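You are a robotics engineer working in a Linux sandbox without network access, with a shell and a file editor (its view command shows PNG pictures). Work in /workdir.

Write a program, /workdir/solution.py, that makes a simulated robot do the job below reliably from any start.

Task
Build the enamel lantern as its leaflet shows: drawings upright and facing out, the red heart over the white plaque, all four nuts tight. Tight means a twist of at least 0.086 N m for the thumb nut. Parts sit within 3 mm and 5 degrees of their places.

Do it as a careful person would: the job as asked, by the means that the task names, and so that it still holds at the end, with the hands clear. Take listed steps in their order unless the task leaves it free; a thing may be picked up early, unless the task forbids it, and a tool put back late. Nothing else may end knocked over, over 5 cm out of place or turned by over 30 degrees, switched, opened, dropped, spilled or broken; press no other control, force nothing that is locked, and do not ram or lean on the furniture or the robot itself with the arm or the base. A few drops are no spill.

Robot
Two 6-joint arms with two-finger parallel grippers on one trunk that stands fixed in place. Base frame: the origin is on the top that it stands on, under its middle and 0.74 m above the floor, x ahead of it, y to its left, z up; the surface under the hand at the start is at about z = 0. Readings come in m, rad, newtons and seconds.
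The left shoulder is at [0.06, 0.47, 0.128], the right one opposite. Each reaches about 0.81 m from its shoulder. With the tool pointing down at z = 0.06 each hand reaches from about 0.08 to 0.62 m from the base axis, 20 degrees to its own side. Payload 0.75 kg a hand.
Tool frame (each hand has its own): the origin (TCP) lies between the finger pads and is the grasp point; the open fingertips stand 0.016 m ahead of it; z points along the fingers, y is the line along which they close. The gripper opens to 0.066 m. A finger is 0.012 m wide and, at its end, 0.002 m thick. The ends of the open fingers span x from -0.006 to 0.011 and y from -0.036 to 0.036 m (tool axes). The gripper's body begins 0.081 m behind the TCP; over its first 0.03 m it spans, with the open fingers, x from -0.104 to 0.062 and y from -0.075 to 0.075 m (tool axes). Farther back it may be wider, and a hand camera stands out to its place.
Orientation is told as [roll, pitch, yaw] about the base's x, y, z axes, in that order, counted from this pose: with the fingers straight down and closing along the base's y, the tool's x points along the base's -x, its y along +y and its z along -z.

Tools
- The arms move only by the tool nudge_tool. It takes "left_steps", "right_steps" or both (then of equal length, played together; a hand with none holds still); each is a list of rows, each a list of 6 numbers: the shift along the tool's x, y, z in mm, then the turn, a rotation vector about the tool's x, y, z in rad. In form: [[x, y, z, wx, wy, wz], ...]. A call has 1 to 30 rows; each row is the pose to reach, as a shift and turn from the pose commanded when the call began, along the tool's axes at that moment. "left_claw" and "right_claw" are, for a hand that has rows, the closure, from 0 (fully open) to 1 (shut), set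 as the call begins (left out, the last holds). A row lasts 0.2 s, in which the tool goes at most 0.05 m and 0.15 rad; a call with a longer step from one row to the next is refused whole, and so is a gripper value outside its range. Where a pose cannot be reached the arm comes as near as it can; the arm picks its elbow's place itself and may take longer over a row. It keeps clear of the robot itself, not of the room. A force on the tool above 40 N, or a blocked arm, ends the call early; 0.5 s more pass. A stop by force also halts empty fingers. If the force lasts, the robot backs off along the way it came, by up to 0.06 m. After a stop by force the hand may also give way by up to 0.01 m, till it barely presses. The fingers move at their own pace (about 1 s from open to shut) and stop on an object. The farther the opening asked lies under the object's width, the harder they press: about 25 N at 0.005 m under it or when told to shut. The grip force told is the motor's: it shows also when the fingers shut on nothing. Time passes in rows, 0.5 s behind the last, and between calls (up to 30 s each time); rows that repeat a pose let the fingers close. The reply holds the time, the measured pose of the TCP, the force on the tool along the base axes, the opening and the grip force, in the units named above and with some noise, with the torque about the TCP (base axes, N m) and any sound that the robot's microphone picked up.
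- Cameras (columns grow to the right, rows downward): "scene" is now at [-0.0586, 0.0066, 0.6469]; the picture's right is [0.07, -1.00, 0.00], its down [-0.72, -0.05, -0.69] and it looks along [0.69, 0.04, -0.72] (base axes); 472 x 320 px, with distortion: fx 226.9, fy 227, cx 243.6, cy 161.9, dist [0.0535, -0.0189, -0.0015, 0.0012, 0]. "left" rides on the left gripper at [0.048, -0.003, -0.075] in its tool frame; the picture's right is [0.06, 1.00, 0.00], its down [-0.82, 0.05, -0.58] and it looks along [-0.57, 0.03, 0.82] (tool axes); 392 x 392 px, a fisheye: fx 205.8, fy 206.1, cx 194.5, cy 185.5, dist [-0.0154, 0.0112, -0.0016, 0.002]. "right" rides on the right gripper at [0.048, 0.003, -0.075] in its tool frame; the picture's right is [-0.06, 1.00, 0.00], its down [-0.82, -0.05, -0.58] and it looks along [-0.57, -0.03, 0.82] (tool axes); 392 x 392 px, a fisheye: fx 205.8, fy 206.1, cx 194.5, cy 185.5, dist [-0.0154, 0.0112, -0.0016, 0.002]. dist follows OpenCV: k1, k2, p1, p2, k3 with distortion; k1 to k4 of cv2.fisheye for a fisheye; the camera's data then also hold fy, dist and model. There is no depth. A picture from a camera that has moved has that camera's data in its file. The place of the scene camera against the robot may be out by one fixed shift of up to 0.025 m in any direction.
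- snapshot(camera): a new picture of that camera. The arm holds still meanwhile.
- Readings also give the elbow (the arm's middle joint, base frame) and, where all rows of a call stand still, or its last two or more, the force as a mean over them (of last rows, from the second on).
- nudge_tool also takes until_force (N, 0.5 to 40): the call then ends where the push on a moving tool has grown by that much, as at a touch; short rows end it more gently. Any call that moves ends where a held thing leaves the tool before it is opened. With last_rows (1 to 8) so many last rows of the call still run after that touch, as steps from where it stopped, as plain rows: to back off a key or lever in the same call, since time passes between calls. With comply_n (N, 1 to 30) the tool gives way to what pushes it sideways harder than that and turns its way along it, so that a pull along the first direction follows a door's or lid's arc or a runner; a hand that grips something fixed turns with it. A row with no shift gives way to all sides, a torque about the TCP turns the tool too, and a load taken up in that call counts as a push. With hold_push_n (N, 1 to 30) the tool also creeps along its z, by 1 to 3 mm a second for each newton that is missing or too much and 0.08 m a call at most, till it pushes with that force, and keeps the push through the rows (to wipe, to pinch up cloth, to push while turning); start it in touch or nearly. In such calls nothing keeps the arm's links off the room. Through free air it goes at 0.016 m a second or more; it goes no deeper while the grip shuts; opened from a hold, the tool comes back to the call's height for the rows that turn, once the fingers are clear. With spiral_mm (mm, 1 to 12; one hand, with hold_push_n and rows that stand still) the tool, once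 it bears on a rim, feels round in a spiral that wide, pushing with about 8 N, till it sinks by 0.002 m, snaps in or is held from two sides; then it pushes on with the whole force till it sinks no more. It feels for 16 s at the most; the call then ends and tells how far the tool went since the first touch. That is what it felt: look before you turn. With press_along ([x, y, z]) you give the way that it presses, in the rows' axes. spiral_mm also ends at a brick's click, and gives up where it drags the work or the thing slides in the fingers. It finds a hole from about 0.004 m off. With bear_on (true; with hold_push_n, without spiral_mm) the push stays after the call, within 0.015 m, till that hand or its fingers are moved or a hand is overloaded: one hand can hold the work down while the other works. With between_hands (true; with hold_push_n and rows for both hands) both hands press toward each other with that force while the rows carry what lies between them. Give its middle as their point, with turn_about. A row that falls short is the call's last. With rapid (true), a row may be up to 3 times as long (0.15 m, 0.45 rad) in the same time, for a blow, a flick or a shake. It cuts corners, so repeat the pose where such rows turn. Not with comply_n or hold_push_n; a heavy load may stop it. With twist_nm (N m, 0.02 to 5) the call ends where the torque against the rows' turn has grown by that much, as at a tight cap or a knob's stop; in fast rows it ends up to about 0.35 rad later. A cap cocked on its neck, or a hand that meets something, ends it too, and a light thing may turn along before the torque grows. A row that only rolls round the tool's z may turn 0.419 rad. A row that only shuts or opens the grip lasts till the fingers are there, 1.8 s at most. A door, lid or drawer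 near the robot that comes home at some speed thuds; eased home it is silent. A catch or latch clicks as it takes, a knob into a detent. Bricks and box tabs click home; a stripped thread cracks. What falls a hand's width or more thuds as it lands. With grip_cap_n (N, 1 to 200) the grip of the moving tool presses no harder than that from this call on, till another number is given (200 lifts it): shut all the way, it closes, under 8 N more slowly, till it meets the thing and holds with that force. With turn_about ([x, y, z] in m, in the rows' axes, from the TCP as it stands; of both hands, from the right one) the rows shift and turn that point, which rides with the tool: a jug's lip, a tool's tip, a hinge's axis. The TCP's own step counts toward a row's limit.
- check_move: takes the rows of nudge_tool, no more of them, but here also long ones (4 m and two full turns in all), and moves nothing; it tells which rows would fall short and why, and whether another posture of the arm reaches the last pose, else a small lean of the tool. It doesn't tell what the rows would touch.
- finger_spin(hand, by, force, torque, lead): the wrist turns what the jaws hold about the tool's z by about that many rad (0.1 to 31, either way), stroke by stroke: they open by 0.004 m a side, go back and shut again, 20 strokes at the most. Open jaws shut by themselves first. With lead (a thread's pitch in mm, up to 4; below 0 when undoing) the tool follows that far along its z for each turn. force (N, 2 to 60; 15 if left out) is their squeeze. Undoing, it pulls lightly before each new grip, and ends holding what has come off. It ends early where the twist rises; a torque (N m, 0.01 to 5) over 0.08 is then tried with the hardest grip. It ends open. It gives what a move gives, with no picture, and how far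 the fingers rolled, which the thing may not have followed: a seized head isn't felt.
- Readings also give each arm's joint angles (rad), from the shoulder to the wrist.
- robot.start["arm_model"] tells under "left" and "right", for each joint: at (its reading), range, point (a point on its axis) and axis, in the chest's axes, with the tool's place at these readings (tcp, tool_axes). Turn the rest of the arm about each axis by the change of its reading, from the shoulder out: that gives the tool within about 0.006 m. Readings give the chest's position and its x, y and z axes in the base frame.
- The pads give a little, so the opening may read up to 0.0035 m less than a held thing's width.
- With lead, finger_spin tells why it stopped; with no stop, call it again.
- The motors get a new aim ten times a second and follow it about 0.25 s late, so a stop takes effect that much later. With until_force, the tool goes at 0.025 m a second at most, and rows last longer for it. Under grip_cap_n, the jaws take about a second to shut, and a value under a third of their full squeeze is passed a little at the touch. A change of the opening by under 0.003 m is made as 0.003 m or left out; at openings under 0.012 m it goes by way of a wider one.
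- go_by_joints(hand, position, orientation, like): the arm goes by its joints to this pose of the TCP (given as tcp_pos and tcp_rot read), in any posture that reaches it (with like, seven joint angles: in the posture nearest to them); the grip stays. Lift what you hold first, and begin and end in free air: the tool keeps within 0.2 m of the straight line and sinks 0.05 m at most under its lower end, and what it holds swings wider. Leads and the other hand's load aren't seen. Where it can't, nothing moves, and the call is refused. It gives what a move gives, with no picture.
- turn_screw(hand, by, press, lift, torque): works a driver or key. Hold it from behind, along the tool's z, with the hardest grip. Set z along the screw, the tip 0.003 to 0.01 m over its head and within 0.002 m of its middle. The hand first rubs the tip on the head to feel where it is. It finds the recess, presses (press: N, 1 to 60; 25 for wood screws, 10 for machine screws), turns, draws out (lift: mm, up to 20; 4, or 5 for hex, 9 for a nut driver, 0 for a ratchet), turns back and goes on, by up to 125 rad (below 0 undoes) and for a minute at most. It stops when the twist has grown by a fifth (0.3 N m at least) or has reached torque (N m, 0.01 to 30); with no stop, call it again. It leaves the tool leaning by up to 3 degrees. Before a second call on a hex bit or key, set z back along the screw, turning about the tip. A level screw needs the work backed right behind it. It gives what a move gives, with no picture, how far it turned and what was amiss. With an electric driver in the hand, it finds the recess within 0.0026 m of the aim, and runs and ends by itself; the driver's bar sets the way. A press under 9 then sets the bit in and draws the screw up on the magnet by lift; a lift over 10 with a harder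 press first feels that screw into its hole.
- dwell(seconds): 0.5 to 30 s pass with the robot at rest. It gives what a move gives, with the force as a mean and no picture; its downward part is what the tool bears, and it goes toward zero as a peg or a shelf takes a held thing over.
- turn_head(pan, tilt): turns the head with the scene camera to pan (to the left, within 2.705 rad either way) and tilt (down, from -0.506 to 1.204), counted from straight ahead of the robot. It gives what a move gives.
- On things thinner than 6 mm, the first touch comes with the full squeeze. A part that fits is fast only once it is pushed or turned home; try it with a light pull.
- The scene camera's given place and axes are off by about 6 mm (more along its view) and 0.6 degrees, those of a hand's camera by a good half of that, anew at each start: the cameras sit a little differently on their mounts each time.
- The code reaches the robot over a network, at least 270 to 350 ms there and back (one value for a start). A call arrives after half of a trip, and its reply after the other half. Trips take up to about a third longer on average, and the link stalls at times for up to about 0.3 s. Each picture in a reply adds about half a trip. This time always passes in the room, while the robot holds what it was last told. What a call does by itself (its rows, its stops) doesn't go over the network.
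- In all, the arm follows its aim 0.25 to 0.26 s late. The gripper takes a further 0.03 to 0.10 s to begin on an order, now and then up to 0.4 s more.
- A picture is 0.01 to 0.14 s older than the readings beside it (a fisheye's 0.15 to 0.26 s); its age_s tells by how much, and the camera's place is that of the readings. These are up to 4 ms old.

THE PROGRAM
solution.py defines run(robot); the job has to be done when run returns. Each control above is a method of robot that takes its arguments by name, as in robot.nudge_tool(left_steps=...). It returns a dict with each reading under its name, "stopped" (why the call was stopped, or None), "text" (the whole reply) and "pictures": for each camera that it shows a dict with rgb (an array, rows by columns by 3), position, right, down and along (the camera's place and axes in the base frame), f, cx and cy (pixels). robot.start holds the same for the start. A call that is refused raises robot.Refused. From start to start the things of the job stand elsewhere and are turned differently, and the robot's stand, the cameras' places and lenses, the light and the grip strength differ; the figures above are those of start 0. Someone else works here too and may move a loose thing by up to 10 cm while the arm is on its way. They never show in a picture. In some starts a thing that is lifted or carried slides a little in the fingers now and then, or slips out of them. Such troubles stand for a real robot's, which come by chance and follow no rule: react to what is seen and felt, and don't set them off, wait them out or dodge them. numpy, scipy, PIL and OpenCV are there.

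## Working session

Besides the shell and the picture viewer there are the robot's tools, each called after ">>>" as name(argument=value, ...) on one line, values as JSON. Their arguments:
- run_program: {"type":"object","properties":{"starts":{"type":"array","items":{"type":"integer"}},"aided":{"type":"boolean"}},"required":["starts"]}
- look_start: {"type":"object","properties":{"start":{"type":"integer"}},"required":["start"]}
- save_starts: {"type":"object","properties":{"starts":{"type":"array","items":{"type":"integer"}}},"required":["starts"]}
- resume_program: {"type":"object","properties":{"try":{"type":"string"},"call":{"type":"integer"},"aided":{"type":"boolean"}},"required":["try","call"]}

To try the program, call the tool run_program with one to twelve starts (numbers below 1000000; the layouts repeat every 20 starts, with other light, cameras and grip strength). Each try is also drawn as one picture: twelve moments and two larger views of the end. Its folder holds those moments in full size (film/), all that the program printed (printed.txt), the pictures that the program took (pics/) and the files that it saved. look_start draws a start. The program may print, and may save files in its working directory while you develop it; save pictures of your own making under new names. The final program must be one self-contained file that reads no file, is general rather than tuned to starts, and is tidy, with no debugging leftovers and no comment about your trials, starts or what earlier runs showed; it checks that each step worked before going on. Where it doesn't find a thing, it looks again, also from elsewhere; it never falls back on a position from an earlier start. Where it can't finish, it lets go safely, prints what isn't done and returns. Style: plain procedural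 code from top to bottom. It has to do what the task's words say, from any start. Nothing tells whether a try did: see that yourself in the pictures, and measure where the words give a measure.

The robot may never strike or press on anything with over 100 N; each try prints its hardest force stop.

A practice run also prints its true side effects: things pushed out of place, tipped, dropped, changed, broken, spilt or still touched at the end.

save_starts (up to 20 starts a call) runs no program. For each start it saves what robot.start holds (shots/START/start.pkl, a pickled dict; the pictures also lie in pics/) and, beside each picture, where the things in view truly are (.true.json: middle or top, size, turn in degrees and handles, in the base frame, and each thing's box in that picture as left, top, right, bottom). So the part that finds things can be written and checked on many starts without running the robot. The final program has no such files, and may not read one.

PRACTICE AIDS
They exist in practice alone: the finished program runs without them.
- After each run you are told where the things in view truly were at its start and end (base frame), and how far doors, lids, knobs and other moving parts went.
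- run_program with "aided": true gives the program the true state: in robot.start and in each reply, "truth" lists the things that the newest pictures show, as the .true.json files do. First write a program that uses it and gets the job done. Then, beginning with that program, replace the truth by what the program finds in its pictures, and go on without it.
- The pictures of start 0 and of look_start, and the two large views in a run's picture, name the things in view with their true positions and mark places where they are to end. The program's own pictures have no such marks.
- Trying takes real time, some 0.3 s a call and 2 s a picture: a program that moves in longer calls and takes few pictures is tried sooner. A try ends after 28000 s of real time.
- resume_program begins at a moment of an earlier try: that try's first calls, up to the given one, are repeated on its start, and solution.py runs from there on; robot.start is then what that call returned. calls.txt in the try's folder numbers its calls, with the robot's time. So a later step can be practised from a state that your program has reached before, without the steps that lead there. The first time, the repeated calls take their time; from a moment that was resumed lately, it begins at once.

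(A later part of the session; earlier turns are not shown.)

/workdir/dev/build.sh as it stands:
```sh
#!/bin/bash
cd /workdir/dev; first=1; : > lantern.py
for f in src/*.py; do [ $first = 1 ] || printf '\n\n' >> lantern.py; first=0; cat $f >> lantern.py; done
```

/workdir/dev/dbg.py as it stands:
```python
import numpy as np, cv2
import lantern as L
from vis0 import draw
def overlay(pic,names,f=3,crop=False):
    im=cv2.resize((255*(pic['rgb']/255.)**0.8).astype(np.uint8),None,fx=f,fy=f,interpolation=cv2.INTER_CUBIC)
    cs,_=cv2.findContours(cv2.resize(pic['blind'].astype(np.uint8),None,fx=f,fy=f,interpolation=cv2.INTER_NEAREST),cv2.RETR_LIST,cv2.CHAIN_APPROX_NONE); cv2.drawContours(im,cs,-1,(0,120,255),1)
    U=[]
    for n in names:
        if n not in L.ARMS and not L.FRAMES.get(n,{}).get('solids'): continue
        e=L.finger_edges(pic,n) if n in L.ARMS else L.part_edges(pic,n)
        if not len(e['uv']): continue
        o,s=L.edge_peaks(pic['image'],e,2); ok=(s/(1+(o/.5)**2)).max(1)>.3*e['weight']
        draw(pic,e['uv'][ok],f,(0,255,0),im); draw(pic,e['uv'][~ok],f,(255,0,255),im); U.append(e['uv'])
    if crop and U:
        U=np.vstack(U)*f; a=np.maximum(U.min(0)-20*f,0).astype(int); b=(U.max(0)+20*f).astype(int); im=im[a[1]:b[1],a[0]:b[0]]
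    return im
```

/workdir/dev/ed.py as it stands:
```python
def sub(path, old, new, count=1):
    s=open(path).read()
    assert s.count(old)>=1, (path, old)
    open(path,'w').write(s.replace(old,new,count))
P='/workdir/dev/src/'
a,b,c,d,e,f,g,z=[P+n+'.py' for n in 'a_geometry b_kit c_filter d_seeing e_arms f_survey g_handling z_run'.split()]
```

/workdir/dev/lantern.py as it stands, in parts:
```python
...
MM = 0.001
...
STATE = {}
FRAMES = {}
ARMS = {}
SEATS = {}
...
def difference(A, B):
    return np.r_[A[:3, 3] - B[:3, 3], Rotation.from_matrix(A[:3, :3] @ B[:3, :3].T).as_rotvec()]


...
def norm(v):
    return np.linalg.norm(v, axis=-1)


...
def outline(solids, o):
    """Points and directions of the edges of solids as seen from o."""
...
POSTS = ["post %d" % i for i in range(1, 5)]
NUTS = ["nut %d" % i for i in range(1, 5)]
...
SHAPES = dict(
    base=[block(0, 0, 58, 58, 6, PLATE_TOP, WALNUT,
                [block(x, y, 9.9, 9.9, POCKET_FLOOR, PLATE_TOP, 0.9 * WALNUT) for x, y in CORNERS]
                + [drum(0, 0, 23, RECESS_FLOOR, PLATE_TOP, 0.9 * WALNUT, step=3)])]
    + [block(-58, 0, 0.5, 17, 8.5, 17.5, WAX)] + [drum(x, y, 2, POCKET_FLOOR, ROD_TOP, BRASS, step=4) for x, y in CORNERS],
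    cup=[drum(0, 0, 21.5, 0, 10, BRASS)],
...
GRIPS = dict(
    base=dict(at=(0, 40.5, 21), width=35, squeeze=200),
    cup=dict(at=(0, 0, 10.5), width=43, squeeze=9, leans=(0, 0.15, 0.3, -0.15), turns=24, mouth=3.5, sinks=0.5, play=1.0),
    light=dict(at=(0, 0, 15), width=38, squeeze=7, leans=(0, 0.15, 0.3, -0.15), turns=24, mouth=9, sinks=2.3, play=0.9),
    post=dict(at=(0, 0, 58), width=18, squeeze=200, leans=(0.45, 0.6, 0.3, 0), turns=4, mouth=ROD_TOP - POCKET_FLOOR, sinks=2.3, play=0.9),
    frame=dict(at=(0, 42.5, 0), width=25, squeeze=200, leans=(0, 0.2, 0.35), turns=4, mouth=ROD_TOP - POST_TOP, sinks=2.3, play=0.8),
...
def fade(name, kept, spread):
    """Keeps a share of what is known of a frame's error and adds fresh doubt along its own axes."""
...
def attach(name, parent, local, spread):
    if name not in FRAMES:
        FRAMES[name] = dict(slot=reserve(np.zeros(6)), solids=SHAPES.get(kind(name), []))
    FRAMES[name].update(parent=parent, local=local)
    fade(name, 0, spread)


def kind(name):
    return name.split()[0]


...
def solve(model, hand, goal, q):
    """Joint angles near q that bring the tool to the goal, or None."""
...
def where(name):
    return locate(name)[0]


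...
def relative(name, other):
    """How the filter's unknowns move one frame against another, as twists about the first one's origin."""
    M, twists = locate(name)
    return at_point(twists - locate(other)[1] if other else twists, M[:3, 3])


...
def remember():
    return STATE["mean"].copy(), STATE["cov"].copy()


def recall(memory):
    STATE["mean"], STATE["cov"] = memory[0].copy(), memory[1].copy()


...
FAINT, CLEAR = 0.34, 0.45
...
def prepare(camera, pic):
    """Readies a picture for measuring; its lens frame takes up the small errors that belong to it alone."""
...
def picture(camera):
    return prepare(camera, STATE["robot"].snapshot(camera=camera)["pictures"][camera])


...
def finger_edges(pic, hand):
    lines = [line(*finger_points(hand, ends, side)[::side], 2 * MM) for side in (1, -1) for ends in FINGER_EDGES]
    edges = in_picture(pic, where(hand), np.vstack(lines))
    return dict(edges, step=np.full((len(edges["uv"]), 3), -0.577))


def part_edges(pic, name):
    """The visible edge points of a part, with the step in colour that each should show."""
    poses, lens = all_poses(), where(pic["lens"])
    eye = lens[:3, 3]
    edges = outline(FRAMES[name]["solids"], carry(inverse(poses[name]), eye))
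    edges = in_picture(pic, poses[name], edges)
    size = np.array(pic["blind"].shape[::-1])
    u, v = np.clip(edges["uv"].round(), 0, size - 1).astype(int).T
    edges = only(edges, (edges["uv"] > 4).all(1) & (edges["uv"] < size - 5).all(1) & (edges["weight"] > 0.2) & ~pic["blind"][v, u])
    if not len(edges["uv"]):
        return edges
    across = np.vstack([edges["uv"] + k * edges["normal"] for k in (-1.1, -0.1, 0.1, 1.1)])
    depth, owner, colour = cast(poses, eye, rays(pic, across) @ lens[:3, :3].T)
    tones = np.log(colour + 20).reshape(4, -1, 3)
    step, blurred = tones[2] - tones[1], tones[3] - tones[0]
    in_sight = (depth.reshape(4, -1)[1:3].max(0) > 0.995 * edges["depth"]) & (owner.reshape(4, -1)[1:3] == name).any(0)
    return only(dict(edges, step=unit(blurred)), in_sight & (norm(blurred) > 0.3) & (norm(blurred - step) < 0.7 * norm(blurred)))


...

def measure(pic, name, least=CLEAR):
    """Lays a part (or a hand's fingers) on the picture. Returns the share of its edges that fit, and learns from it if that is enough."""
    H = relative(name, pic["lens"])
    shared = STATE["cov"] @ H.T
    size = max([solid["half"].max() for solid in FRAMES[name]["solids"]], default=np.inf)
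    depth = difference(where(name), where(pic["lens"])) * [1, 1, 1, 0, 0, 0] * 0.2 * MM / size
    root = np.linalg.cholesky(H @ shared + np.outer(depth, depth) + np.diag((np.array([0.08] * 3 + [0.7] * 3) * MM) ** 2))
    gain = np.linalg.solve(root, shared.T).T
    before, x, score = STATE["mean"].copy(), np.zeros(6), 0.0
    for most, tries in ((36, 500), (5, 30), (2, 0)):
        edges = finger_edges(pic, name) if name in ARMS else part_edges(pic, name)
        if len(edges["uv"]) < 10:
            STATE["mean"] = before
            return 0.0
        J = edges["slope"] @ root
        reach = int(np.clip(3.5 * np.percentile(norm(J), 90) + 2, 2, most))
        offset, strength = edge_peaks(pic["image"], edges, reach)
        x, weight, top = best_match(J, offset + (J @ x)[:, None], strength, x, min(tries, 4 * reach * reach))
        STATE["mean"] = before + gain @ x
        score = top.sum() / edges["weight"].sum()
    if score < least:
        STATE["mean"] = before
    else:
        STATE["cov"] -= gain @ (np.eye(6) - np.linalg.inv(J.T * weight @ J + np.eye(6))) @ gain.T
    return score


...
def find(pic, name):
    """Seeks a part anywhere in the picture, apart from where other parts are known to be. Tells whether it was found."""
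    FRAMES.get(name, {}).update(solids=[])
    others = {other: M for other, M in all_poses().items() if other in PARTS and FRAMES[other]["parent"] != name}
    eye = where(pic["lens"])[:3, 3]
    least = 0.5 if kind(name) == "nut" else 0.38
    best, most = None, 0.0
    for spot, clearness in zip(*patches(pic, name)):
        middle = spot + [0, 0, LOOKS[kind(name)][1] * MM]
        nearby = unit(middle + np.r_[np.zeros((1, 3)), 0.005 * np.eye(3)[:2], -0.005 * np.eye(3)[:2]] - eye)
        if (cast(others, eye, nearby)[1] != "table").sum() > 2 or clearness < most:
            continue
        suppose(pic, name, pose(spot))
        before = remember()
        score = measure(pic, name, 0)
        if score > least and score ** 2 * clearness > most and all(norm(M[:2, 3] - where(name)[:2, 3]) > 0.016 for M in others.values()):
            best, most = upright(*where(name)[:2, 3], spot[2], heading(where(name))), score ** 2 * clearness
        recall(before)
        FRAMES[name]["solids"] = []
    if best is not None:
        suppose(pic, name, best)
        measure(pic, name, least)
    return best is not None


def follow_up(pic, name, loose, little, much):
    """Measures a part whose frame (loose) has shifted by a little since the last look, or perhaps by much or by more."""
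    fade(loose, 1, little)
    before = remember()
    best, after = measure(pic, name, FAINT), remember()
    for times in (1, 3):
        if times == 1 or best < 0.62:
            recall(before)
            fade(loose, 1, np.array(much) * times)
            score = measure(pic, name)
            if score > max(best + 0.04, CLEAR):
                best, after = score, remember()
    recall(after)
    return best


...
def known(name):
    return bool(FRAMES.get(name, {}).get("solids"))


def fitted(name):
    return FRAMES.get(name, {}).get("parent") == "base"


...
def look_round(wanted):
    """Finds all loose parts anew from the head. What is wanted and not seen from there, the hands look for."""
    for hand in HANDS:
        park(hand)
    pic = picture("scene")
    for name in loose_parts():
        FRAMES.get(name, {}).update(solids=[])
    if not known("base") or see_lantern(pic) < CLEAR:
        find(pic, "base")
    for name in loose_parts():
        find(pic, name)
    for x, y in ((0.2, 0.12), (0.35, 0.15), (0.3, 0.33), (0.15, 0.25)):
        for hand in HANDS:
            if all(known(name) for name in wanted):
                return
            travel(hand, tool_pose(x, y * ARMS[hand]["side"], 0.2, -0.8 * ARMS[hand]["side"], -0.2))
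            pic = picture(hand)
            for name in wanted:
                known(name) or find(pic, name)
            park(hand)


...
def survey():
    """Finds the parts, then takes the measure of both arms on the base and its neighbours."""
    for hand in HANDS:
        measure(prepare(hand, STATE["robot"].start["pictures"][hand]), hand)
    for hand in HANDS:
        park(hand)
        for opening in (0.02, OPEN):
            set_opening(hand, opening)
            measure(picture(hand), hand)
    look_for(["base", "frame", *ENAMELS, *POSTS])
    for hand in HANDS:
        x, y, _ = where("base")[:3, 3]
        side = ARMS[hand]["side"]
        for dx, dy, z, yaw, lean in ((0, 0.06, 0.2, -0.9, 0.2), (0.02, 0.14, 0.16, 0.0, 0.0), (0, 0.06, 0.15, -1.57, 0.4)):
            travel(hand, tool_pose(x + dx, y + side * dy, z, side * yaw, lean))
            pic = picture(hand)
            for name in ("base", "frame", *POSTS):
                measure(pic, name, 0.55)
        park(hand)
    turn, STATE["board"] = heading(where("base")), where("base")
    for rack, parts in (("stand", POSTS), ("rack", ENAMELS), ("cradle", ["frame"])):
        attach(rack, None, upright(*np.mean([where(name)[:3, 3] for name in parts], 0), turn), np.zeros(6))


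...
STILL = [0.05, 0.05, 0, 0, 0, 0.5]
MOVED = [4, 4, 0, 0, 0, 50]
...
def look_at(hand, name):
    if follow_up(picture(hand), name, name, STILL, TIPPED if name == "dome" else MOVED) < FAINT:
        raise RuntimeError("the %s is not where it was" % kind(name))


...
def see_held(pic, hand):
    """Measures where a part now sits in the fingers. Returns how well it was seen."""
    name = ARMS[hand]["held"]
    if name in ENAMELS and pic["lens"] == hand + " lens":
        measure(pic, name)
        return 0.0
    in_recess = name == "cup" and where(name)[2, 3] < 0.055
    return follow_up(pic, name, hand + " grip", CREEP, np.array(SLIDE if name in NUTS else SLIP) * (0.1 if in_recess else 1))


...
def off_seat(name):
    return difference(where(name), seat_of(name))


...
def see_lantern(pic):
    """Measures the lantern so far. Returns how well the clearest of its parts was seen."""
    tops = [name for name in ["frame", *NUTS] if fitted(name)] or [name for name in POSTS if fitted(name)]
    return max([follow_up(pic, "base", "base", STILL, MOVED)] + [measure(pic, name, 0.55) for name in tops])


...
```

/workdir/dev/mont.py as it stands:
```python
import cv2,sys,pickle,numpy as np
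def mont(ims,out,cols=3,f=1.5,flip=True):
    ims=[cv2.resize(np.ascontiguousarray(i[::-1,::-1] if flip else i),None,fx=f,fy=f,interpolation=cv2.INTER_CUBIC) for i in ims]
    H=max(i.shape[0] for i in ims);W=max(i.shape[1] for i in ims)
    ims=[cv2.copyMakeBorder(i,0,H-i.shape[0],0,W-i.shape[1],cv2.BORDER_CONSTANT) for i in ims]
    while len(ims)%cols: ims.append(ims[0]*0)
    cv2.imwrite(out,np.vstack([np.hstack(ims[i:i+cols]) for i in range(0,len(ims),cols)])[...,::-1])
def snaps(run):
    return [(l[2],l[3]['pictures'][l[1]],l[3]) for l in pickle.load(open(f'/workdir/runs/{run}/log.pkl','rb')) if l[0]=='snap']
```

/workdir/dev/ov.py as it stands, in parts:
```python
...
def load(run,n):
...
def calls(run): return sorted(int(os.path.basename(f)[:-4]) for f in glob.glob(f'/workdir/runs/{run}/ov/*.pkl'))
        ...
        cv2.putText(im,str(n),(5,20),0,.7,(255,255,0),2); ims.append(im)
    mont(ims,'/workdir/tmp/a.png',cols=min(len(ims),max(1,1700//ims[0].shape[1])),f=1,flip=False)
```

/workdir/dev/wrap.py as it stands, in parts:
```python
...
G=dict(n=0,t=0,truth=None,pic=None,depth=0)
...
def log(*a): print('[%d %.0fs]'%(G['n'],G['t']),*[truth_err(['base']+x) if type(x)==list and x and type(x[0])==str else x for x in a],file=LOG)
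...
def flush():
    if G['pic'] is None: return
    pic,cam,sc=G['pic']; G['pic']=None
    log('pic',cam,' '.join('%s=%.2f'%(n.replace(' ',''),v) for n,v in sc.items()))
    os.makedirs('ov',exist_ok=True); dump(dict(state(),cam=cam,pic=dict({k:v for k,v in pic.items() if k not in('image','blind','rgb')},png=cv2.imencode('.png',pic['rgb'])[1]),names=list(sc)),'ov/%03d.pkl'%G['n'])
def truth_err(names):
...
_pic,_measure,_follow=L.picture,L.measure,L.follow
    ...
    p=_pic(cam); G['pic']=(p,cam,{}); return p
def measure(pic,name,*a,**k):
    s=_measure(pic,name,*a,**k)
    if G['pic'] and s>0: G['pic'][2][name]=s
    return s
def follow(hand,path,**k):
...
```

```bash
cd /workdir/dev; cp -r src src_033; cp lantern.py lantern_033.py; python - <<'EOF'
from ed import *
sub(d,'''    if not len(edges["uv"]):
        return edges
''','''    if not len(edges["uv"]):
        return dict(edges, step=np.zeros((0, 3)))
''')
s=open(d).read()
i=s.index('def measure('); j=s.index('        reach = int(np.clip(3.5')
s=s[:i]+'''def shape_doubt(pic, name):
    """The covariance of a part's seeming pose that comes of the errors in its outline."""
    size = max([solid["half"].max() for solid in FRAMES[name]["solids"]], default=np.inf)
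    depth = difference(where(name), where(pic["lens"])) * [1, 1, 1, 0, 0, 0] * 0.2 * MM / size
    return np.outer(depth, depth) + np.diag((np.array([0.08] * 3 + [0.7] * 3) * MM) ** 2)


def measure(pic, *names, least=CLEAR):
    """Lays parts (or a hand's fingers) on the picture. Returns the share of their edges that fit, and learns from it if that is enough."""
    H = np.vstack([relative(name, pic["lens"]) for name in names])
    shared = STATE["cov"] @ H.T
    root = np.linalg.cholesky(H @ shared + block_diag(*[shape_doubt(pic, name) for name in names]))
    gain = np.linalg.solve(root, shared.T).T
    before, x, score = STATE["mean"].copy(), np.zeros(len(H)), 0.0
    for most, tries in ((36, 500), (5, 30), (2, 0)):
        parts = [finger_edges(pic, name) if name in ARMS else part_edges(pic, name) for name in names]
        edges = {key: np.concatenate([part[key] for part in parts]) for key in parts[0]}
        if len(edges["uv"]) < 10:
            STATE["mean"] = before
            return 0.0
        J = block_diag(*[part["slope"] for part in parts]) @ root
'''+s[j:]
s=s.replace('''gain @ (np.eye(6) - np.linalg.inv(J.T * weight @ J + np.eye(6))) @ gain.T''','''gain @ (np.eye(len(H)) - np.linalg.inv(J.T * weight @ J + np.eye(len(H)))) @ gain.T''')
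s=s.replace('measure(pic, name, 0)','measure(pic, name, least=0)').replace('measure(pic, name, least)','measure(pic, name, least=least)')
s=s.replace('def follow_up(pic, name, loose, little, much):','def follow_up(pic, names, loose, little, much):').replace('Measures a part whose frame (loose)','Measures parts whose frame (loose)')
s=s.replace('measure(pic, name, FAINT), remember()','measure(pic, *names, least=FAINT), remember()').replace('''            score = measure(pic, name)
            if score > max(best''','''            score = measure(pic, *names)
            if score > max(best''')
open(d,'w').write(s)
sub(f,'measure(pic, name, 0.55)','measure(pic, name, least=0.55)')
sub(g,'follow_up(picture(hand), name, name,','follow_up(picture(hand), [name], name,')
sub(g,'follow_up(pic, name, hand + " grip"','follow_up(pic, [name], hand + " grip"')
sub(g,'''    """Measures the lantern so far. Returns how well the clearest of its parts was seen."""
    tops = [name for name in ["frame", *NUTS] if fitted(name)] or [name for name in POSTS if fitted(name)]
    return max([follow_up(pic, "base", "base", STILL, MOVED)] + [measure(pic, name, 0.55) for name in tops])
''','''    """Measures the lantern so far. Returns how well it was seen."""
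    tops = [name for name in ["frame", *NUTS] if fitted(name)] or [name for name in POSTS if fitted(name)]
    return follow_up(pic, ["base", *tops], "base", STILL, MOVED)
''')
sub(g,'''    follow_up(pic, "base", "base", STILL, MOVED)
    score = follow_up(pic, name, name,''','''    see_lantern(pic)
    score = follow_up(pic, [name], name,''')
EOF
bash build.sh
python - <<'EOF'
import re
s=open('/workdir/dev/wrap.py').read()
s=s.replace('''def measure(pic,name,*a,**k):
    s=_measure(pic,name,*a,**k)
    if G['pic'] and s>0: G['pic'][2][name]=s
    return s''','''def measure(pic,*names,**k):
    s=_measure(pic,*names,**k)
    if G['pic'] and s>0: G['pic'][2]['+'.join(names)]=s
    return s
_fu=L.follow_up
def follow_up(pic,names,*a):
    s=_fu(pic,names,*a)
    if G['pic'] and s>0: G['pic'][2]['+'.join(names)]=s
    return s
L.follow_up=follow_up''')
s=s.replace("log('pic',cam,' '.join('%s=%.2f'%(n.replace(' ',''),v) for n,v in sc.items()))","log('pic',cam,' '.join('%s=%.2f'%(n.replace(' ','') if '+' not in n else 'lantern',v) for n,v in sc.items()))")
s=s.replace("names=list(sc))","names=sorted(set('+'.join(sc).split('+'))-{''}))")
open('/workdir/dev/wrap.py','w').write(s)
EOF
cat > t_seq.py <<'EOF'
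"""replay a run's pictures through the present seeing code: t_seq.py run from to [old]"""
import sys,time; sys.path.insert(0,'/workdir/dev')
if 'old' in sys.argv:
    import lantern_033; sys.modules['lantern']=lantern_033
from ov import *
run,a,b=sys.argv[1],int(sys.argv[2]),int(sys.argv[3])
ns=[n for n in calls(run) if a<=n<=b]
load(run,ns[0]); hand=[h for h in L.HANDS if L.ARMS[h]['held']][0]; name=L.ARMS[hand]['held']
for n in ns[1:]:
    d=pickle.load(open(f'/workdir/runs/{run}/ov/{n:03d}.pkl','rb'))
    if d['A'][hand]['held']!=name: break
    for h,arm in L.ARMS.items():
        q=d['A'][h]['q']; kept=np.exp(-L.norm(q-arm['q'])/0.8-min(20*L.norm(q-arm['q']),0.2)); L.fade(h,kept,L.SLACK*np.sqrt(1-kept**2)); arm.update(q=q,opening=d['A'][h]['opening'])
    pic=d['pic']; pic['rgb']=cv2.imdecode(pic['png'],1); pic=L.prepare(d['cam'],pic); B=L.where('base'); t=time.process_time()
    s=L.see_lantern(pic); t=time.process_time()-t; p=L.see_held(pic,hand)
    print(n,d['cam'][0],'lant %.2f part %.2f'%(s,p),'jump',(L.difference(L.where('base'),B)*1000)[[0,1,5]].round(1),'off',(L.off_seat(name)[:3]*1000-[0,0,L.GRIPS[L.kind(name)]['mouth']]).round(1),'t %.1f'%t)
EOF
python t_seq.py 033_start5 627 709 | sed -E 's/ +/ /g' | awk 'NR<=16 || NR>30'
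```

```text
632 r lant 0.61 part 0.69 jump [ 0.2 -0. -2.3] off [ 1.9 5.3 17.8] t 1.0
633 l lant 0.49 part 0.76 jump [ 0.2 -0.2 -1.2] off [ 1.6 2.2 18.6] t 0.8
635 r lant 0.62 part 0.80 jump [ 0. 0. -0.2] off [ 3.3 -0.4 13.3] t 0.6
636 l lant 0.52 part 0.83 jump [ 0. -0.1 -0.3] off [ 3.3 -0.4 13.2] t 0.8
638 r lant 0.62 part 0.62 jump [0.1 0. 0. ] off [0.8 5.7 3.5] t 1.0
639 l lant 0.53 part 0.75 jump [-0. 0. 0.2] off [1. 5.1 3.5] t 0.8
641 r lant 0.63 part 0.64 jump [ 0. 0. -0.] off [ 1.4 -2.9 2.4] t 0.6
642 l lant 0.55 part 0.80 jump [ 0.1 -0. 0. ] off [ 1.1 -1.9 2.3] t 0.8
644 r lant 0.64 part 0.67 jump [ 0. -0. -0.2] off [1.3 1.2 5.3] t 0.6
645 l lant 0.55 part 0.78 jump [-0. 0. -0.] off [1.4 0.2 5.6] t 0.8
647 r lant 0.64 part 0.66 jump [0. 0. 0.2] off [5.1 2.6 1.5] t 0.6
648 l lant 0.52 part 0.76 jump [-0. -0. 0.] off [5.3 2.7 1.5] t 0.7
650 r lant 0.64 part 0.00 jump [0. 0. 0.1] off [ 2. -1.1 4. ] t 0.6
651 l lant 0.56 part 0.81 jump [ 0. -0. 0.1] off [ 1.8 -1. 4. ] t 0.8
653 r lant 0.63 part 0.64 jump [-0. -0. 0.] off [2. 4.8 4. ] t 0.6
654 l lant 0.53 part 0.81 jump [ 0. 0. -0.1] off [2. 4.2 4.2] t 0.7
678 r lant 0.64 part 0.63 jump [ 0.1 -0.6 0.5] off [-0.5 2.3 4.5] t 0.6
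679 l lant 0.55 part 0.80 jump [-0.1 -0.1 0.2] off [-0.1 1.8 4.5] t 0.7
681 r lant 0.65 part 0.45 jump [ 0. -0.1 0.1] off [-0.4 -0.5 2.7] t 0.6
682 l lant 0.59 part 0.78 jump [ 0. 0. -0.] off [-0.5 0.1 2.7] t 0.8
684 r lant 0.63 part 0.63 jump [ 0. -0.1 0.1] off [-0.1 0. -1.3] t 0.6
685 l lant 0.56 part 0.76 jump [-0. -0. 0.] off [-0. 0.9 -0.8] t 0.7
687 r lant 0.66 part 0.75 jump [ 0.1 3. 24.4] off [-0.1 -3. 15.4] t 0.6
688 l lant 0.56 part 0.79 jump [-0. 0.3 -0.2] off [ 0.2 -3.1 15.5] t 0.8
690 r lant 0.65 part 0.66 jump [-0. -0.1 -0.1] off [ 2.2 -2.7 12.9] t 0.6
691 l lant 0.54 part 0.77 jump [-0. -0.1 -0.1] off [ 1.9 -2.7 12.9] t 0.8
693 r lant 0.65 part 0.00 jump [ 0. -0. -0.] off [ 1. -1.3 4. ] t 0.6
694 l lant 0.54 part 0.81 jump [-0. 0.1 0.1] off [ 1.1 -1.6 4. ] t 0.8
696 r lant 0.65 part 0.00 jump [ 0. 0. -0.1] off [ 0.8 -1. 4.6] t 0.6
697 l lant 0.55 part 0.79 jump [-0. -0. 0.1] off [ 0.9 -0.9 4.6] t 0.8
699 r lant 0.65 part 0.00 jump [ 0. -0. -0.] off [1.3 0.1 4. ] t 0.6
700 l lant 0.56 part 0.80 jump [ 0. -0. 0.] off [1.2 0.3 4.1] t 0.8
702 r lant 0.65 part 0.00 jump [ 0. 0. -0.1] off [-0.9 1.8 2.7] t 0.6
703 l lant 0.58 part 0.78 jump [-0. 0.1 0.2] off [-0.7 1.5 2.7] t 0.8
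705 r lant 0.65 part 0.69 jump [ 0. -0. -0.1] off [-0.8 1.5 4.2] t 0.6
706 l lant 0.56 part 0.82 jump [-0. -0. -0.] off [-0.6 0.2 4.6] t 0.8
708 r lant 0.65 part 0.62 jump [ 0.1 -0. 0.6] off [-0. -0.2 -1. ] t 0.6
709 l lant 0.56 part 0.71 jump [-0. -0. 0.3] off [-0.1 0.5 -0.4] t 0.8
```

```bash
cd /workdir/dev; cat > t_lant.py <<'EOF'
"""pooled lantern scores by stage and camera, true and displaced"""
import sys,time,collections; sys.path.insert(0,'/workdir/dev')
from ov import *
R=collections.defaultdict(list); rng=np.random.default_rng(1)
for st in sys.argv[1].split(','):
    run='033_start'+st; ns=calls(run)
    for n in ns[::int(sys.argv[2])]:
        pic,d=load(run,n)
        if 'base' not in d['names'] or not L.known('base') or not L.fitted('cup'): continue
        held=[a['held'] for a in L.ARMS.values() if a['held']]; own=d['cam']!='scene' and not L.ARMS[d['cam']].get('watching')
        key=('top' if L.fitted('frame') else 'post' if any(map(L.fitted,L.POSTS)) else 'bare', L.kind(held[0]) if held and held[0] not in L.ENAMELS else 'panel' if held else '-', 'scene' if d['cam']=='scene' else 'own' if own else 'watch')
        L.fade('base',1,[1,1,0,0,0,10]); m=L.remember(); B=L.where('base'); s=L.see_lantern(pic); A=L.where('base'); L.recall(m)
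        a=rng.uniform(0,6.3); L.STATE['mean'][L.FRAMES['base']['slot']]+=[.005*np.cos(a),.005*np.sin(a),0,0,0,rng.choice([-.05,.05])]; s1=L.see_lantern(pic); e=L.difference(L.where('base'),A); L.recall(m)
        L.STATE['mean'][L.FRAMES['base']['slot']]+=[.0*np.cos(a),.0*np.sin(a),0,0,0,.75]; s2=L.see_lantern(pic)
        R[key].append((s,s1,L.norm(e[:2])*1000+abs(e[5])*58,s2,int(st),n))
for k in sorted(R):
    v=np.array(R[k]); print(k,len(v),'score',np.percentile(v[:,0],[0,10,50,90]).round(2),'refound err',np.percentile(v[:,2],[50,90,100]).round(1),'wrong',np.percentile(v[:,3],[50,90,100]).round(2),'worst',v[v[:,0].argmin(),4:].astype(int),v[v[:,2].argmax(),4:].astype(int))
EOF
(python t_lant.py 1,6,12 9 > /tmp/l1.txt &  python t_lant.py 14,18,16 9 > /tmp/l2.txt; wait); cat /tmp/l1.txt; echo; cat /tmp/l2.txt
```

```text
('bare', 'light', 'own') 2 score [0.69 0.7  0.71 0.73] refound err [0.1 0.1 0.1] wrong [0.08 0.08 0.09] worst [12 75] [12 75]
('post', '-', 'own') 3 score [0.56 0.57 0.58 0.67] refound err [0.1 0.2 0.2] wrong [0.1 0.1 0.1] worst [  1 370] [  1 370]
('post', '-', 'scene') 2 score [0.67 0.68 0.71 0.74] refound err [0.1 0.1 0.1] wrong [0.13 0.14 0.14] worst [  1 515] [ 12 282]
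('post', 'frame', 'watch') 3 score [0.5  0.51 0.54 0.57] refound err [0.1 0.1 0.1] wrong [0.1  0.16 0.18] worst [  1 549] [  1 549]
('post', 'panel', 'own') 11 score [0.52 0.56 0.59 0.65] refound err [0.1 0.1 0.2] wrong [0.06 0.08 0.09] worst [  6 433] [  1 410]
('post', 'panel', 'watch') 11 score [0.55 0.56 0.59 0.63] refound err [0.1 0.2 1.4] wrong [0.11 0.19 0.2 ] worst [ 12 400] [  1 265]
('post', 'post', 'own') 7 score [0.66 0.67 0.72 0.79] refound err [0.1 0.2 0.2] wrong [0.07 0.12 0.12] worst [  1 233] [  1 157]
('top', '-', 'own') 22 score [0.33 0.43 0.52 0.6 ] refound err [0.1 6.6 8.6] wrong [0.14 0.17 0.23] worst [ 12 534] [  6 621]
('top', 'dome', 'watch') 2 score [0.57 0.58 0.62 0.65] refound err [0.1 0.1 0.1] wrong [0.14 0.14 0.14] worst [   6 1124] [   6 1124]
('top', 'nut', 'own') 12 score [0.37 0.4  0.46 0.51] refound err [1.6 8.6 8.9] wrong [0.13 0.16 0.19] worst [  6 543] [  6 543]
('top', 'nut', 'watch') 13 score [0.49 0.49 0.53 0.67] refound err [0.1 0.2 0.3] wrong [0.17 0.21 0.23] worst [  6 838] [  6 838]

('bare', 'light', 'own') 3 score [0.62 0.62 0.64 0.65] refound err [0.1 0.1 0.1] wrong [0.05 0.06 0.06] worst [ 18 107] [ 18 107]
('bare', 'post', 'own') 2 score [0.73 0.73 0.74 0.76] refound err [0.1 0.1 0.1] wrong [0.06 0.06 0.06] worst [ 18 133] [ 18 133]
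('post', '-', 'own') 2 score [0.45 0.48 0.57 0.67] refound err [0.1 0.2 0.2] wrong [0.06 0.07 0.07] worst [ 16 373] [ 16 373]
('post', 'frame', 'own') 2 score [0.4  0.4  0.43 0.45] refound err [6.7 7.6 7.9] wrong [0.04 0.04 0.05] worst [ 16 465] [ 16 465]
('post', 'frame', 'watch') 4 score [0.54 0.54 0.57 0.6 ] refound err [0.1 0.1 0.1] wrong [0.12 0.13 0.13] worst [ 18 429] [ 18 429]
('post', 'panel', 'own') 10 score [0.47 0.47 0.57 0.65] refound err [0.1 0.2 0.3] wrong [0.07 0.09 0.09] worst [ 16 412] [ 18 374]
('post', 'panel', 'watch') 11 score [0.55 0.59 0.65 0.69] refound err [0.1 1.4 1.9] wrong [0.12 0.18 0.18] worst [ 18 388] [ 18 264]
('post', 'post', 'own') 8 score [0.71 0.72 0.78 0.8 ] refound err [0.1 0.5 1.3] wrong [0.07 0.07 0.07] worst [ 18 216] [ 16 197]
('top', '-', 'own') 19 score [0.36 0.41 0.55 0.63] refound err [ 0.1  8.4 10.9] wrong [0.14 0.21 0.28] worst [ 16 625] [ 16 658]
('top', '-', 'scene') 1 score [0.78 0.78 0.78 0.78] refound err [0. 0. 0.] wrong [0.14 0.14 0.14] worst [  16 1165] [  16 1165]
('top', 'dome', 'watch') 1 score [0.56 0.56 0.56 0.56] refound err [0. 0. 0.] wrong [0.13 0.13 0.13] worst [  14 1176] [  14 1176]
('top', 'nut', 'own') 15 score [0.44 0.51 0.67 0.69] refound err [0.  0.2 8.4] wrong [0.13 0.2  0.23] worst [ 16 577] [ 16 577]
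('top', 'nut', 'watch') 16 score [0.43 0.48 0.52 0.61] refound err [0.1 1.7 7.9] wrong [0.17 0.22 0.23] worst [  16 1029] [  16 1029]
```

```bash
cd /workdir/dev; cat > t_lv.py <<'EOF'
import sys; sys.path.insert(0,'/workdir/dev')
from ov import *
ims=[]
for item in sys.argv[1].split(','):
    st,n=item.split(':'); pic,d=load('033_start'+st,int(n)); L.fade('base',1,[1,1,0,0,0,10]); s=L.see_lantern(pic)
    names=[k for k in ['base','frame',*L.NUTS] if k=='base' or L.fitted(k)]
    im=dbg.overlay(pic,names,2); im=np.ascontiguousarray(im[::-1,::-1][260:,20:-20]); cv2.putText(im,item+' %.2f'%s,(5,20),0,.7,(255,255,0),2); ims.append(im)
mont(ims,'/workdir/tmp/a.png',cols=2,f=1,flip=False)
EOF
python t_lv.py 12:534,6:543,16:625,16:1029
```

```text
(no output)
```

View /workdir/tmp/a.png

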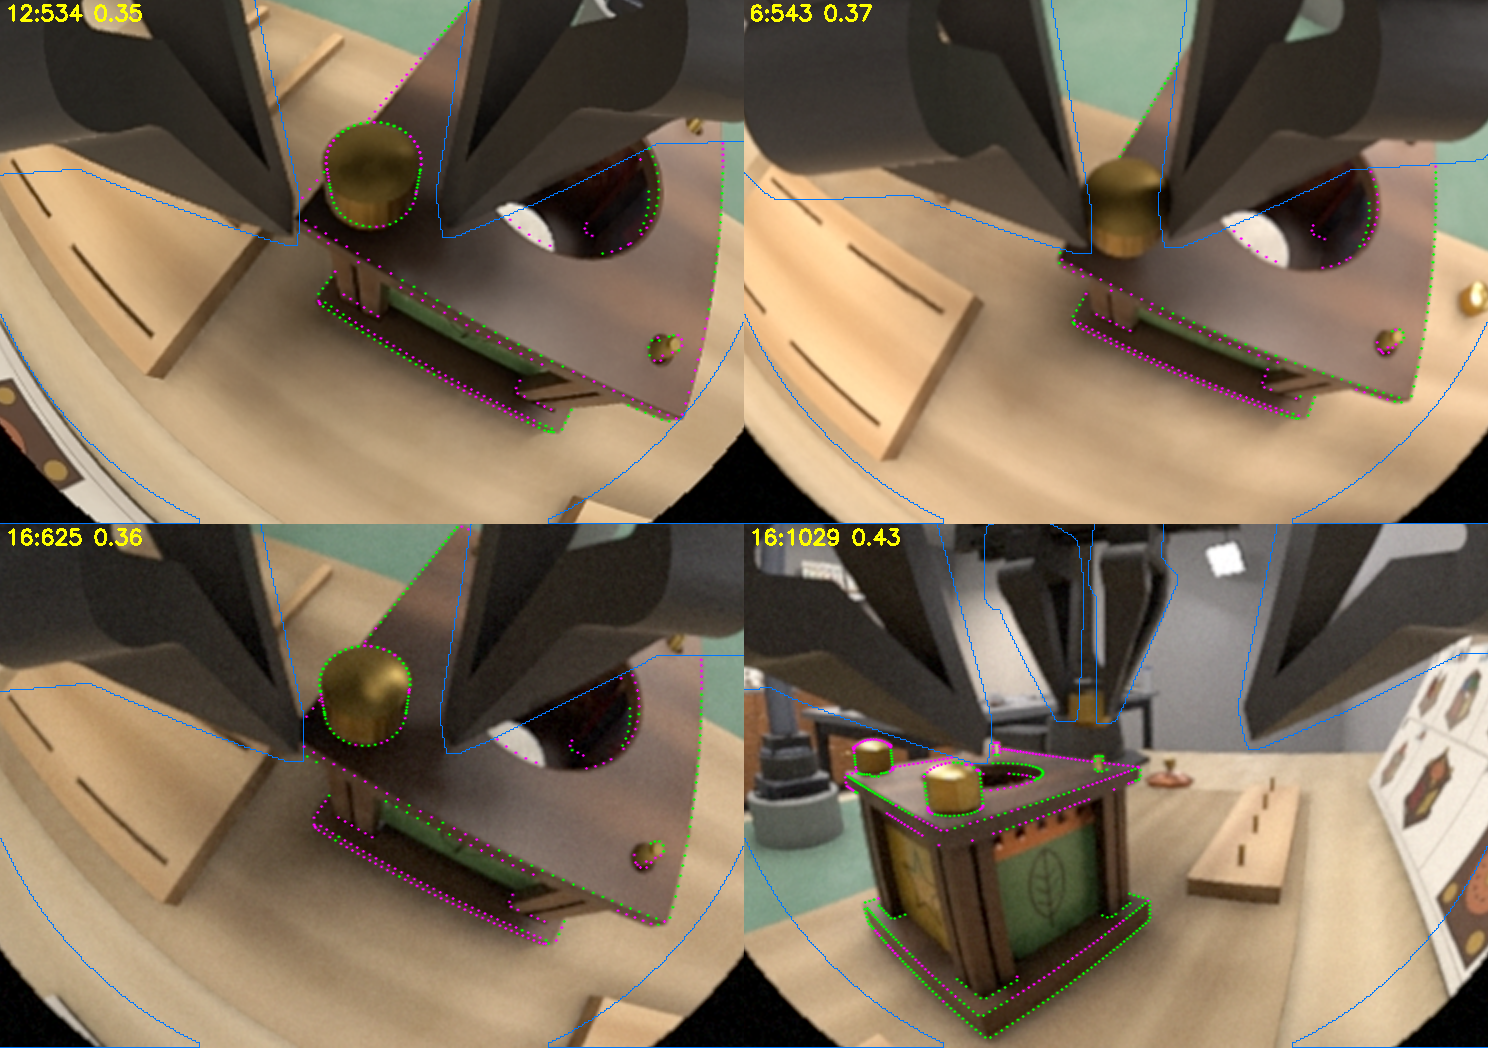

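```bash
cd /workdir/dev; for r in 0 1 2 5 6 9 10 12 14 16 18; do grep -h "DONE" ../runs/033_start$r/log.txt | grep frame | sed -E 's/ +/ /g' | cut -c1-200; grep -B12 "DONE.*frame" ../runs/033_start$r/log.txt | grep placed | tail -1; done; python - <<'EOF'
import sys; sys.path.insert(0,'/workdir/dev')
from ov import *
for run,n in (('033_start12',534),('033_start6',543),('033_start16',625)):
    pic,d=load(run,n)
    print(run,'frame off',L.off_seat('frame')*1000,'base',L.where('base')[:3,3]*1000, L.where('base')[2,:2]*1000)
    m=L.remember()
    for nm,what,sp in (('frame xy','frame',[1,1,0,0,0,15]),('frame all','frame',[1,1,2,20,20,15]),('hand',d['cam'],[2,2,2,15,15,15]),('base all','base',[2,2,2,20,20,20])):
        L.recall(m); M=L.where(what); L.fade('base',1,[1,1,0,0,0,10]); L.fade(what,1,sp); s=L.measure(pic,'base','frame',least=0); print('  ',nm,'%.2f'%s,L.difference(L.where(what),M)*1000)
EOF
```

```text
[430 1036s] DONE base[-2.9 5. -0.8]([0.293, -0.008, 0.057], [0.006, 0.109], -92.0, 0) frame[-2.8 5.3 0.2]([0.293, -0.008, 0.098], [0.094, 0.102], -93.0, 0)
[429 1033s] placed [ 0.2  0.4  0.  -0.1 -1.  -2.6] 0.6580615865773168
[563 1268s] DONE base[-3.9 2.2 -1. ]([0.293, -0.025, 0.057], [0.006, 0.109], -91.0, 0) frame[-3.8 2.3 0. ]([0.293, -0.024, 0.098], [0.094, 0.102], -91.0, 0)
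[562 1266s] placed [ 0.   1.5  0.7  3.3 -4.2  5.1] 0.7625121183173601
[405 926s] DONE base[ 4.1 3.6 -0.9]([0.243, -0.036, 0.057], [0.006, 0.109], -90.0, 0) frame[3.8 2.7 0.1]([0.243, -0.035, 0.098], [0.094, 0.102], -91.0, 0)
[404 923s] placed [ -0.5   0.1   0.7   5.6  -4.6 -10.2] 0.7550737169053819
[402 964s] DONE base[-4.7 0.4 -1.3]([0.235, 0.004, 0.057], [0.006, 0.109], -88.0, 0) frame[-4.3 0.6 -0.3]([0.235, 0.004, 0.098], [0.094, 0.102], -88.0, 0)
[401 961s] placed [ 0.4  0.2  0.   0.5 -0.1  0.7] 0.6420125200704563
[499 1158s] DONE base[11.1 -0.7 -0.9]([0.305, -0.038, 0.057], [0.006, 0.109], -95.0, 0) frame[10.9 -0.3 0.1]([0.306, -0.038, 0.098], [0.094, 0.102], -95.0, 0)
[498 1155s] placed [ 1.   0.5  0.   0.5 -0.3 -0. ] 0.639859767318461
[454 1076s] DONE base[ 2.3 -2.8 -1. ]([0.18, 0.012, 0.057], [0.006, 0.109], -90.0, 0) frame[ 1.9 -2.8 0. ]([0.181, 0.012, 0.098], [0.094, 0.102], -91.0, 0)
[453 1074s] placed [ 0.8  0.   0.   0.3 -1.  -1.1] 0.6781004209776182
[444 1034s] DONE base[-0.3 -0.1 -0.9]([0.23, -0.039, 0.057], [0.006, 0.109], -89.0, 0) frame[-0.9 -0.6 0.1]([0.231, -0.038, 0.098], [0.094, 0.102], -89.0, 0)
[443 1031s] placed [ 0.6  0.6  0.   0.3 -0.6 -1.7] 0.7108033832750822
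[485 1085s] DONE base[ 0.6 3.9 -1. ]([0.229, -0.038, 0.057], [0.006, 0.109], -91.0, 0) frame[0.2 3.8 0.1]([0.23, -0.038, 0.098], [0.094, 0.102], -91.0, 0)
[484 1082s] placed [ 0.8 -0.2  0.   0.2 -0.9  2.4] 0.727239728655134
[674 1574s] DONE base[ 1.3 2.5 -0.9]([0.289, -0.004, 0.057], [0.006, 0.109], -90.0, 0) frame[1.7 3.2 0.1]([0.289, -0.004, 0.098], [0.094, 0.102], -90.0, 0)
[673 1572s] placed [ 0.4  0.8  0.   0.4 -0.9 -2.7] 0.7080493457814588
[497 1110s] DONE base[-2. 1.8 -1. ]([0.28, 0.012, 0.057], [0.006, 0.109], -91.0, 0) frame[-2.5 2.3 0. ]([0.281, 0.012, 0.098], [0.094, 0.102], -91.0, 0)
[496 1107s] placed [ 0.8  0.6  0.7  1.9 -6.3 18.5] 0.6714068913863878
[446 1044s] DONE base[ 1.8 2.1 -0.9]([0.231, 0.011, 0.057], [0.006, 0.109], -90.0, 0) frame[1.9 2. 0.1]([0.231, 0.011, 0.098], [0.094, 0.102], -90.0, 0)
[445 1041s] placed [ 0.1 -0.1  0.   0.7  0.1 -5.7] 0.7186151378882859
033_start12 frame off [ 0.5  -0.62  0.16  1.86  0.19 -0.86] base [230.53 -33.16   5.  ] [0. 0.]
   frame xy 0.50 [ 0.28  1.65 -0.01  0.09 -0.04 -2.36]
   frame all 0.50 [ 0.28  1.43 -0.42  9.86 -1.57 -2.5 ]
   hand 0.47 [-0.08 -1.12  0.59 -3.29 -3.61  3.01]
   base all 0.47 [-0.21  1.37 -0.21 -4.05  3.74 -2.02]
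033_start6 frame off [ 0.58  0.26  0.09  0.56  0.17 -0.88] base [316.58 -38.74   5.02] [0. 0.]
   frame xy 0.39 [-0.98  0.56 -0.    0.01  0.05  1.72]
   frame all 0.39 [-0.98  0.54 -0.09  1.96 -0.16  1.73]
   hand 0.46 [  0.65  -0.65   0.37   1.7  -11.65  -1.85]
   base all 0.46 [-2.32  0.37  0.05 -3.94 11.55  3.49]
033_start16 frame off [ 0.41  0.35  0.03 -0.09 -1.31  0.32] base [279.31  11.12   4.96] [0. 0.]
   frame xy 0.38 [  0.12  -1.41   0.01  -0.03  -0.04 -35.8 ]
   frame all 0.37 [  0.13  -1.32   0.27  -3.93   0.98 -34.78]
   hand 0.43 [  0.54   1.46  -0.25   7.27 -14.85  20.21]
   base all 0.44 [ -1.51  -1.55   0.54  -3.88  14.2  -34.37]
```

```bash
cd /workdir/dev; python - <<'EOF'
from ed import *
sub(d,'def follow_up(pic, names, loose, little, much):','def follow_up(pic, names, loose, little, much, least=CLEAR):')
sub(d,'''            score = measure(pic, *names)
            if score > max(best + 0.04, CLEAR):''','''            score = measure(pic, *names, least=least)
            if score > max(best + 0.04, least):''')
sub(g,'return follow_up(pic, ["base", *tops], "base", STILL, MOVED)','return follow_up(pic, ["base", *tops], "base", STILL, MOVED, FAINT if tops else CLEAR)')
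EOF
bash build.sh; cat > t_slack.py <<'EOF'
"""replay the lantern's pictures of the first nuts with different slack"""
import sys,time; sys.path.insert(0,'/workdir/dev')
from ov import *
for st,a,b in eval(sys.argv[1]):
  run='033_start%d'%st; ns=[n for n in calls(run) if a<=n<=b]
  for slack in ([.4]*3+[1.5]*3,[.4]*3+[5]*3,[.8]*3+[10]*3):
    L.SLACK=np.array(slack); load(run,ns[0]); R={0:[],1:[]}; T=[]
    for n in ns[1:]:
        d=pickle.load(open(f'/workdir/runs/{run}/ov/{n:03d}.pkl','rb'))
        for h,arm in L.ARMS.items():
            q=d['A'][h]['q']; kept=np.exp(-L.norm(q-arm['q'])/0.8-min(20*L.norm(q-arm['q']),0.2)); L.fade(h,kept,L.SLACK*np.sqrt(1-kept**2)); arm.update(q=q,opening=d['A'][h]['opening'])
        if 'base' not in d['names'] or d['cam']=='scene': continue
        for k in L.NUTS:
            if k in L.FRAMES and k in d['F'] and d['F'][k]['parent']=='base' and not L.fitted(k): L.SEATS[k]=d['E'][k]; L.attach(k,'base',d['F'][k]['local'],[.2,.2,1,0,0,0]); L.FRAMES[k]['solids']=L.SHAPES['nut']
            if L.fitted(k): L.fade(k,1,[0,0,.5,0,0,0])
        pic=d['pic']; pic['rgb']=cv2.imdecode(pic['png'],1); pic=L.prepare(d['cam'],pic)
        w=int(bool(d['A'][d['cam']].get('watching'))); R[w].append(L.see_lantern(pic))
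        if not w: T.append(L.STATE['mean'][L.FRAMES[d['cam']]['slot']]*1000)
    print(st,slack[3],'own',np.percentile(R[0],[0,25,50]).round(2),'watch',np.percentile(R[1],[0,50]).round(2),'hand err',np.mean(T,0).round(1),'frame',L.off_seat('frame')[[0,1,5]]*1000,flush=True)
EOF
(python t_slack.py "[(6,497,630),(12,483,600)]" > /tmp/l1.txt &  python t_slack.py "[(16,495,660),(10,442,560)]" > /tmp/l2.txt; wait); cat /tmp/l1.txt /tmp/l2.txt
```

```text
6 1.5 own [0.35 0.38 0.4 ] watch [0.51 0.56] hand err [ 0.2  0.1 -0.1 -0.5  0.8 -0.2] frame [ 0.46  0.03 -1.59]
6 5 own [0.36 0.4  0.44] watch [0.52 0.58] hand err [ 0.1 -0.  -0.2 -2.6  6.4  0.2] frame [ 0.42  0.03 -1.31]
6 10 own [0.36 0.41 0.44] watch [0.49 0.59] hand err [ 0.2 -0.3 -0.3 -2.2  9.1 -3.8] frame [ 0.37  0.08 -0.25]
12 1.5 own [0.34 0.37 0.39] watch [0.6 0.7] hand err [ 0.2 -0.  -0.1 -0.2  0.9  0. ] frame [ 0.72 -0.42  2.38]
12 5 own [0.35 0.39 0.4 ] watch [0.61 0.7 ] hand err [ 0.1 -0.1 -0.1 -3.1  3.3  0.9] frame [ 0.56 -0.25  2.88]
12 10 own [0.4  0.41 0.43] watch [0.65 0.71] hand err [ 0.1  0.1 -0.2 -7.7  9.1  0.1] frame [ 0.63 -0.24  2.4 ]
16 1.5 own [0.35 0.39 0.41] watch [0.51 0.59] hand err [ 0.2 -0.   0.1 -0.2  0.3  0.1] frame [0.6  0.03 2.51]
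16 5 own [0.37 0.4  0.42] watch [0.51 0.58] hand err [ 0.1  0.   0.  -3.3  3.5  0.6] frame [ 0.83 -0.02  3.56]
16 10 own [0.4  0.42 0.45] watch [0.54 0.56] hand err [ 0.  -0.1 -0.  -4.7  5.5  2.2] frame [ 0.73 -0.04  3.77]
10 1.5 own [0.32 0.34 0.38] watch [0.52 0.57] hand err [ 0.   0.  -0.  -0.2  0.6 -0.1] frame [0.26 0.45 2.3 ]
10 5 own [0.39 0.4  0.44] watch [0.52 0.57] hand err [ 0.2  0.1 -0.1 -3.5  7.4  0.3] frame [0.51 0.42 3.15]
10 10 own [0.38 0.4  0.45] watch [0.53 0.58] hand err [-0.3 -0.3 -0.2 -4.4  9.1 -1.2] frame [0.44 0.44 3.17]
```

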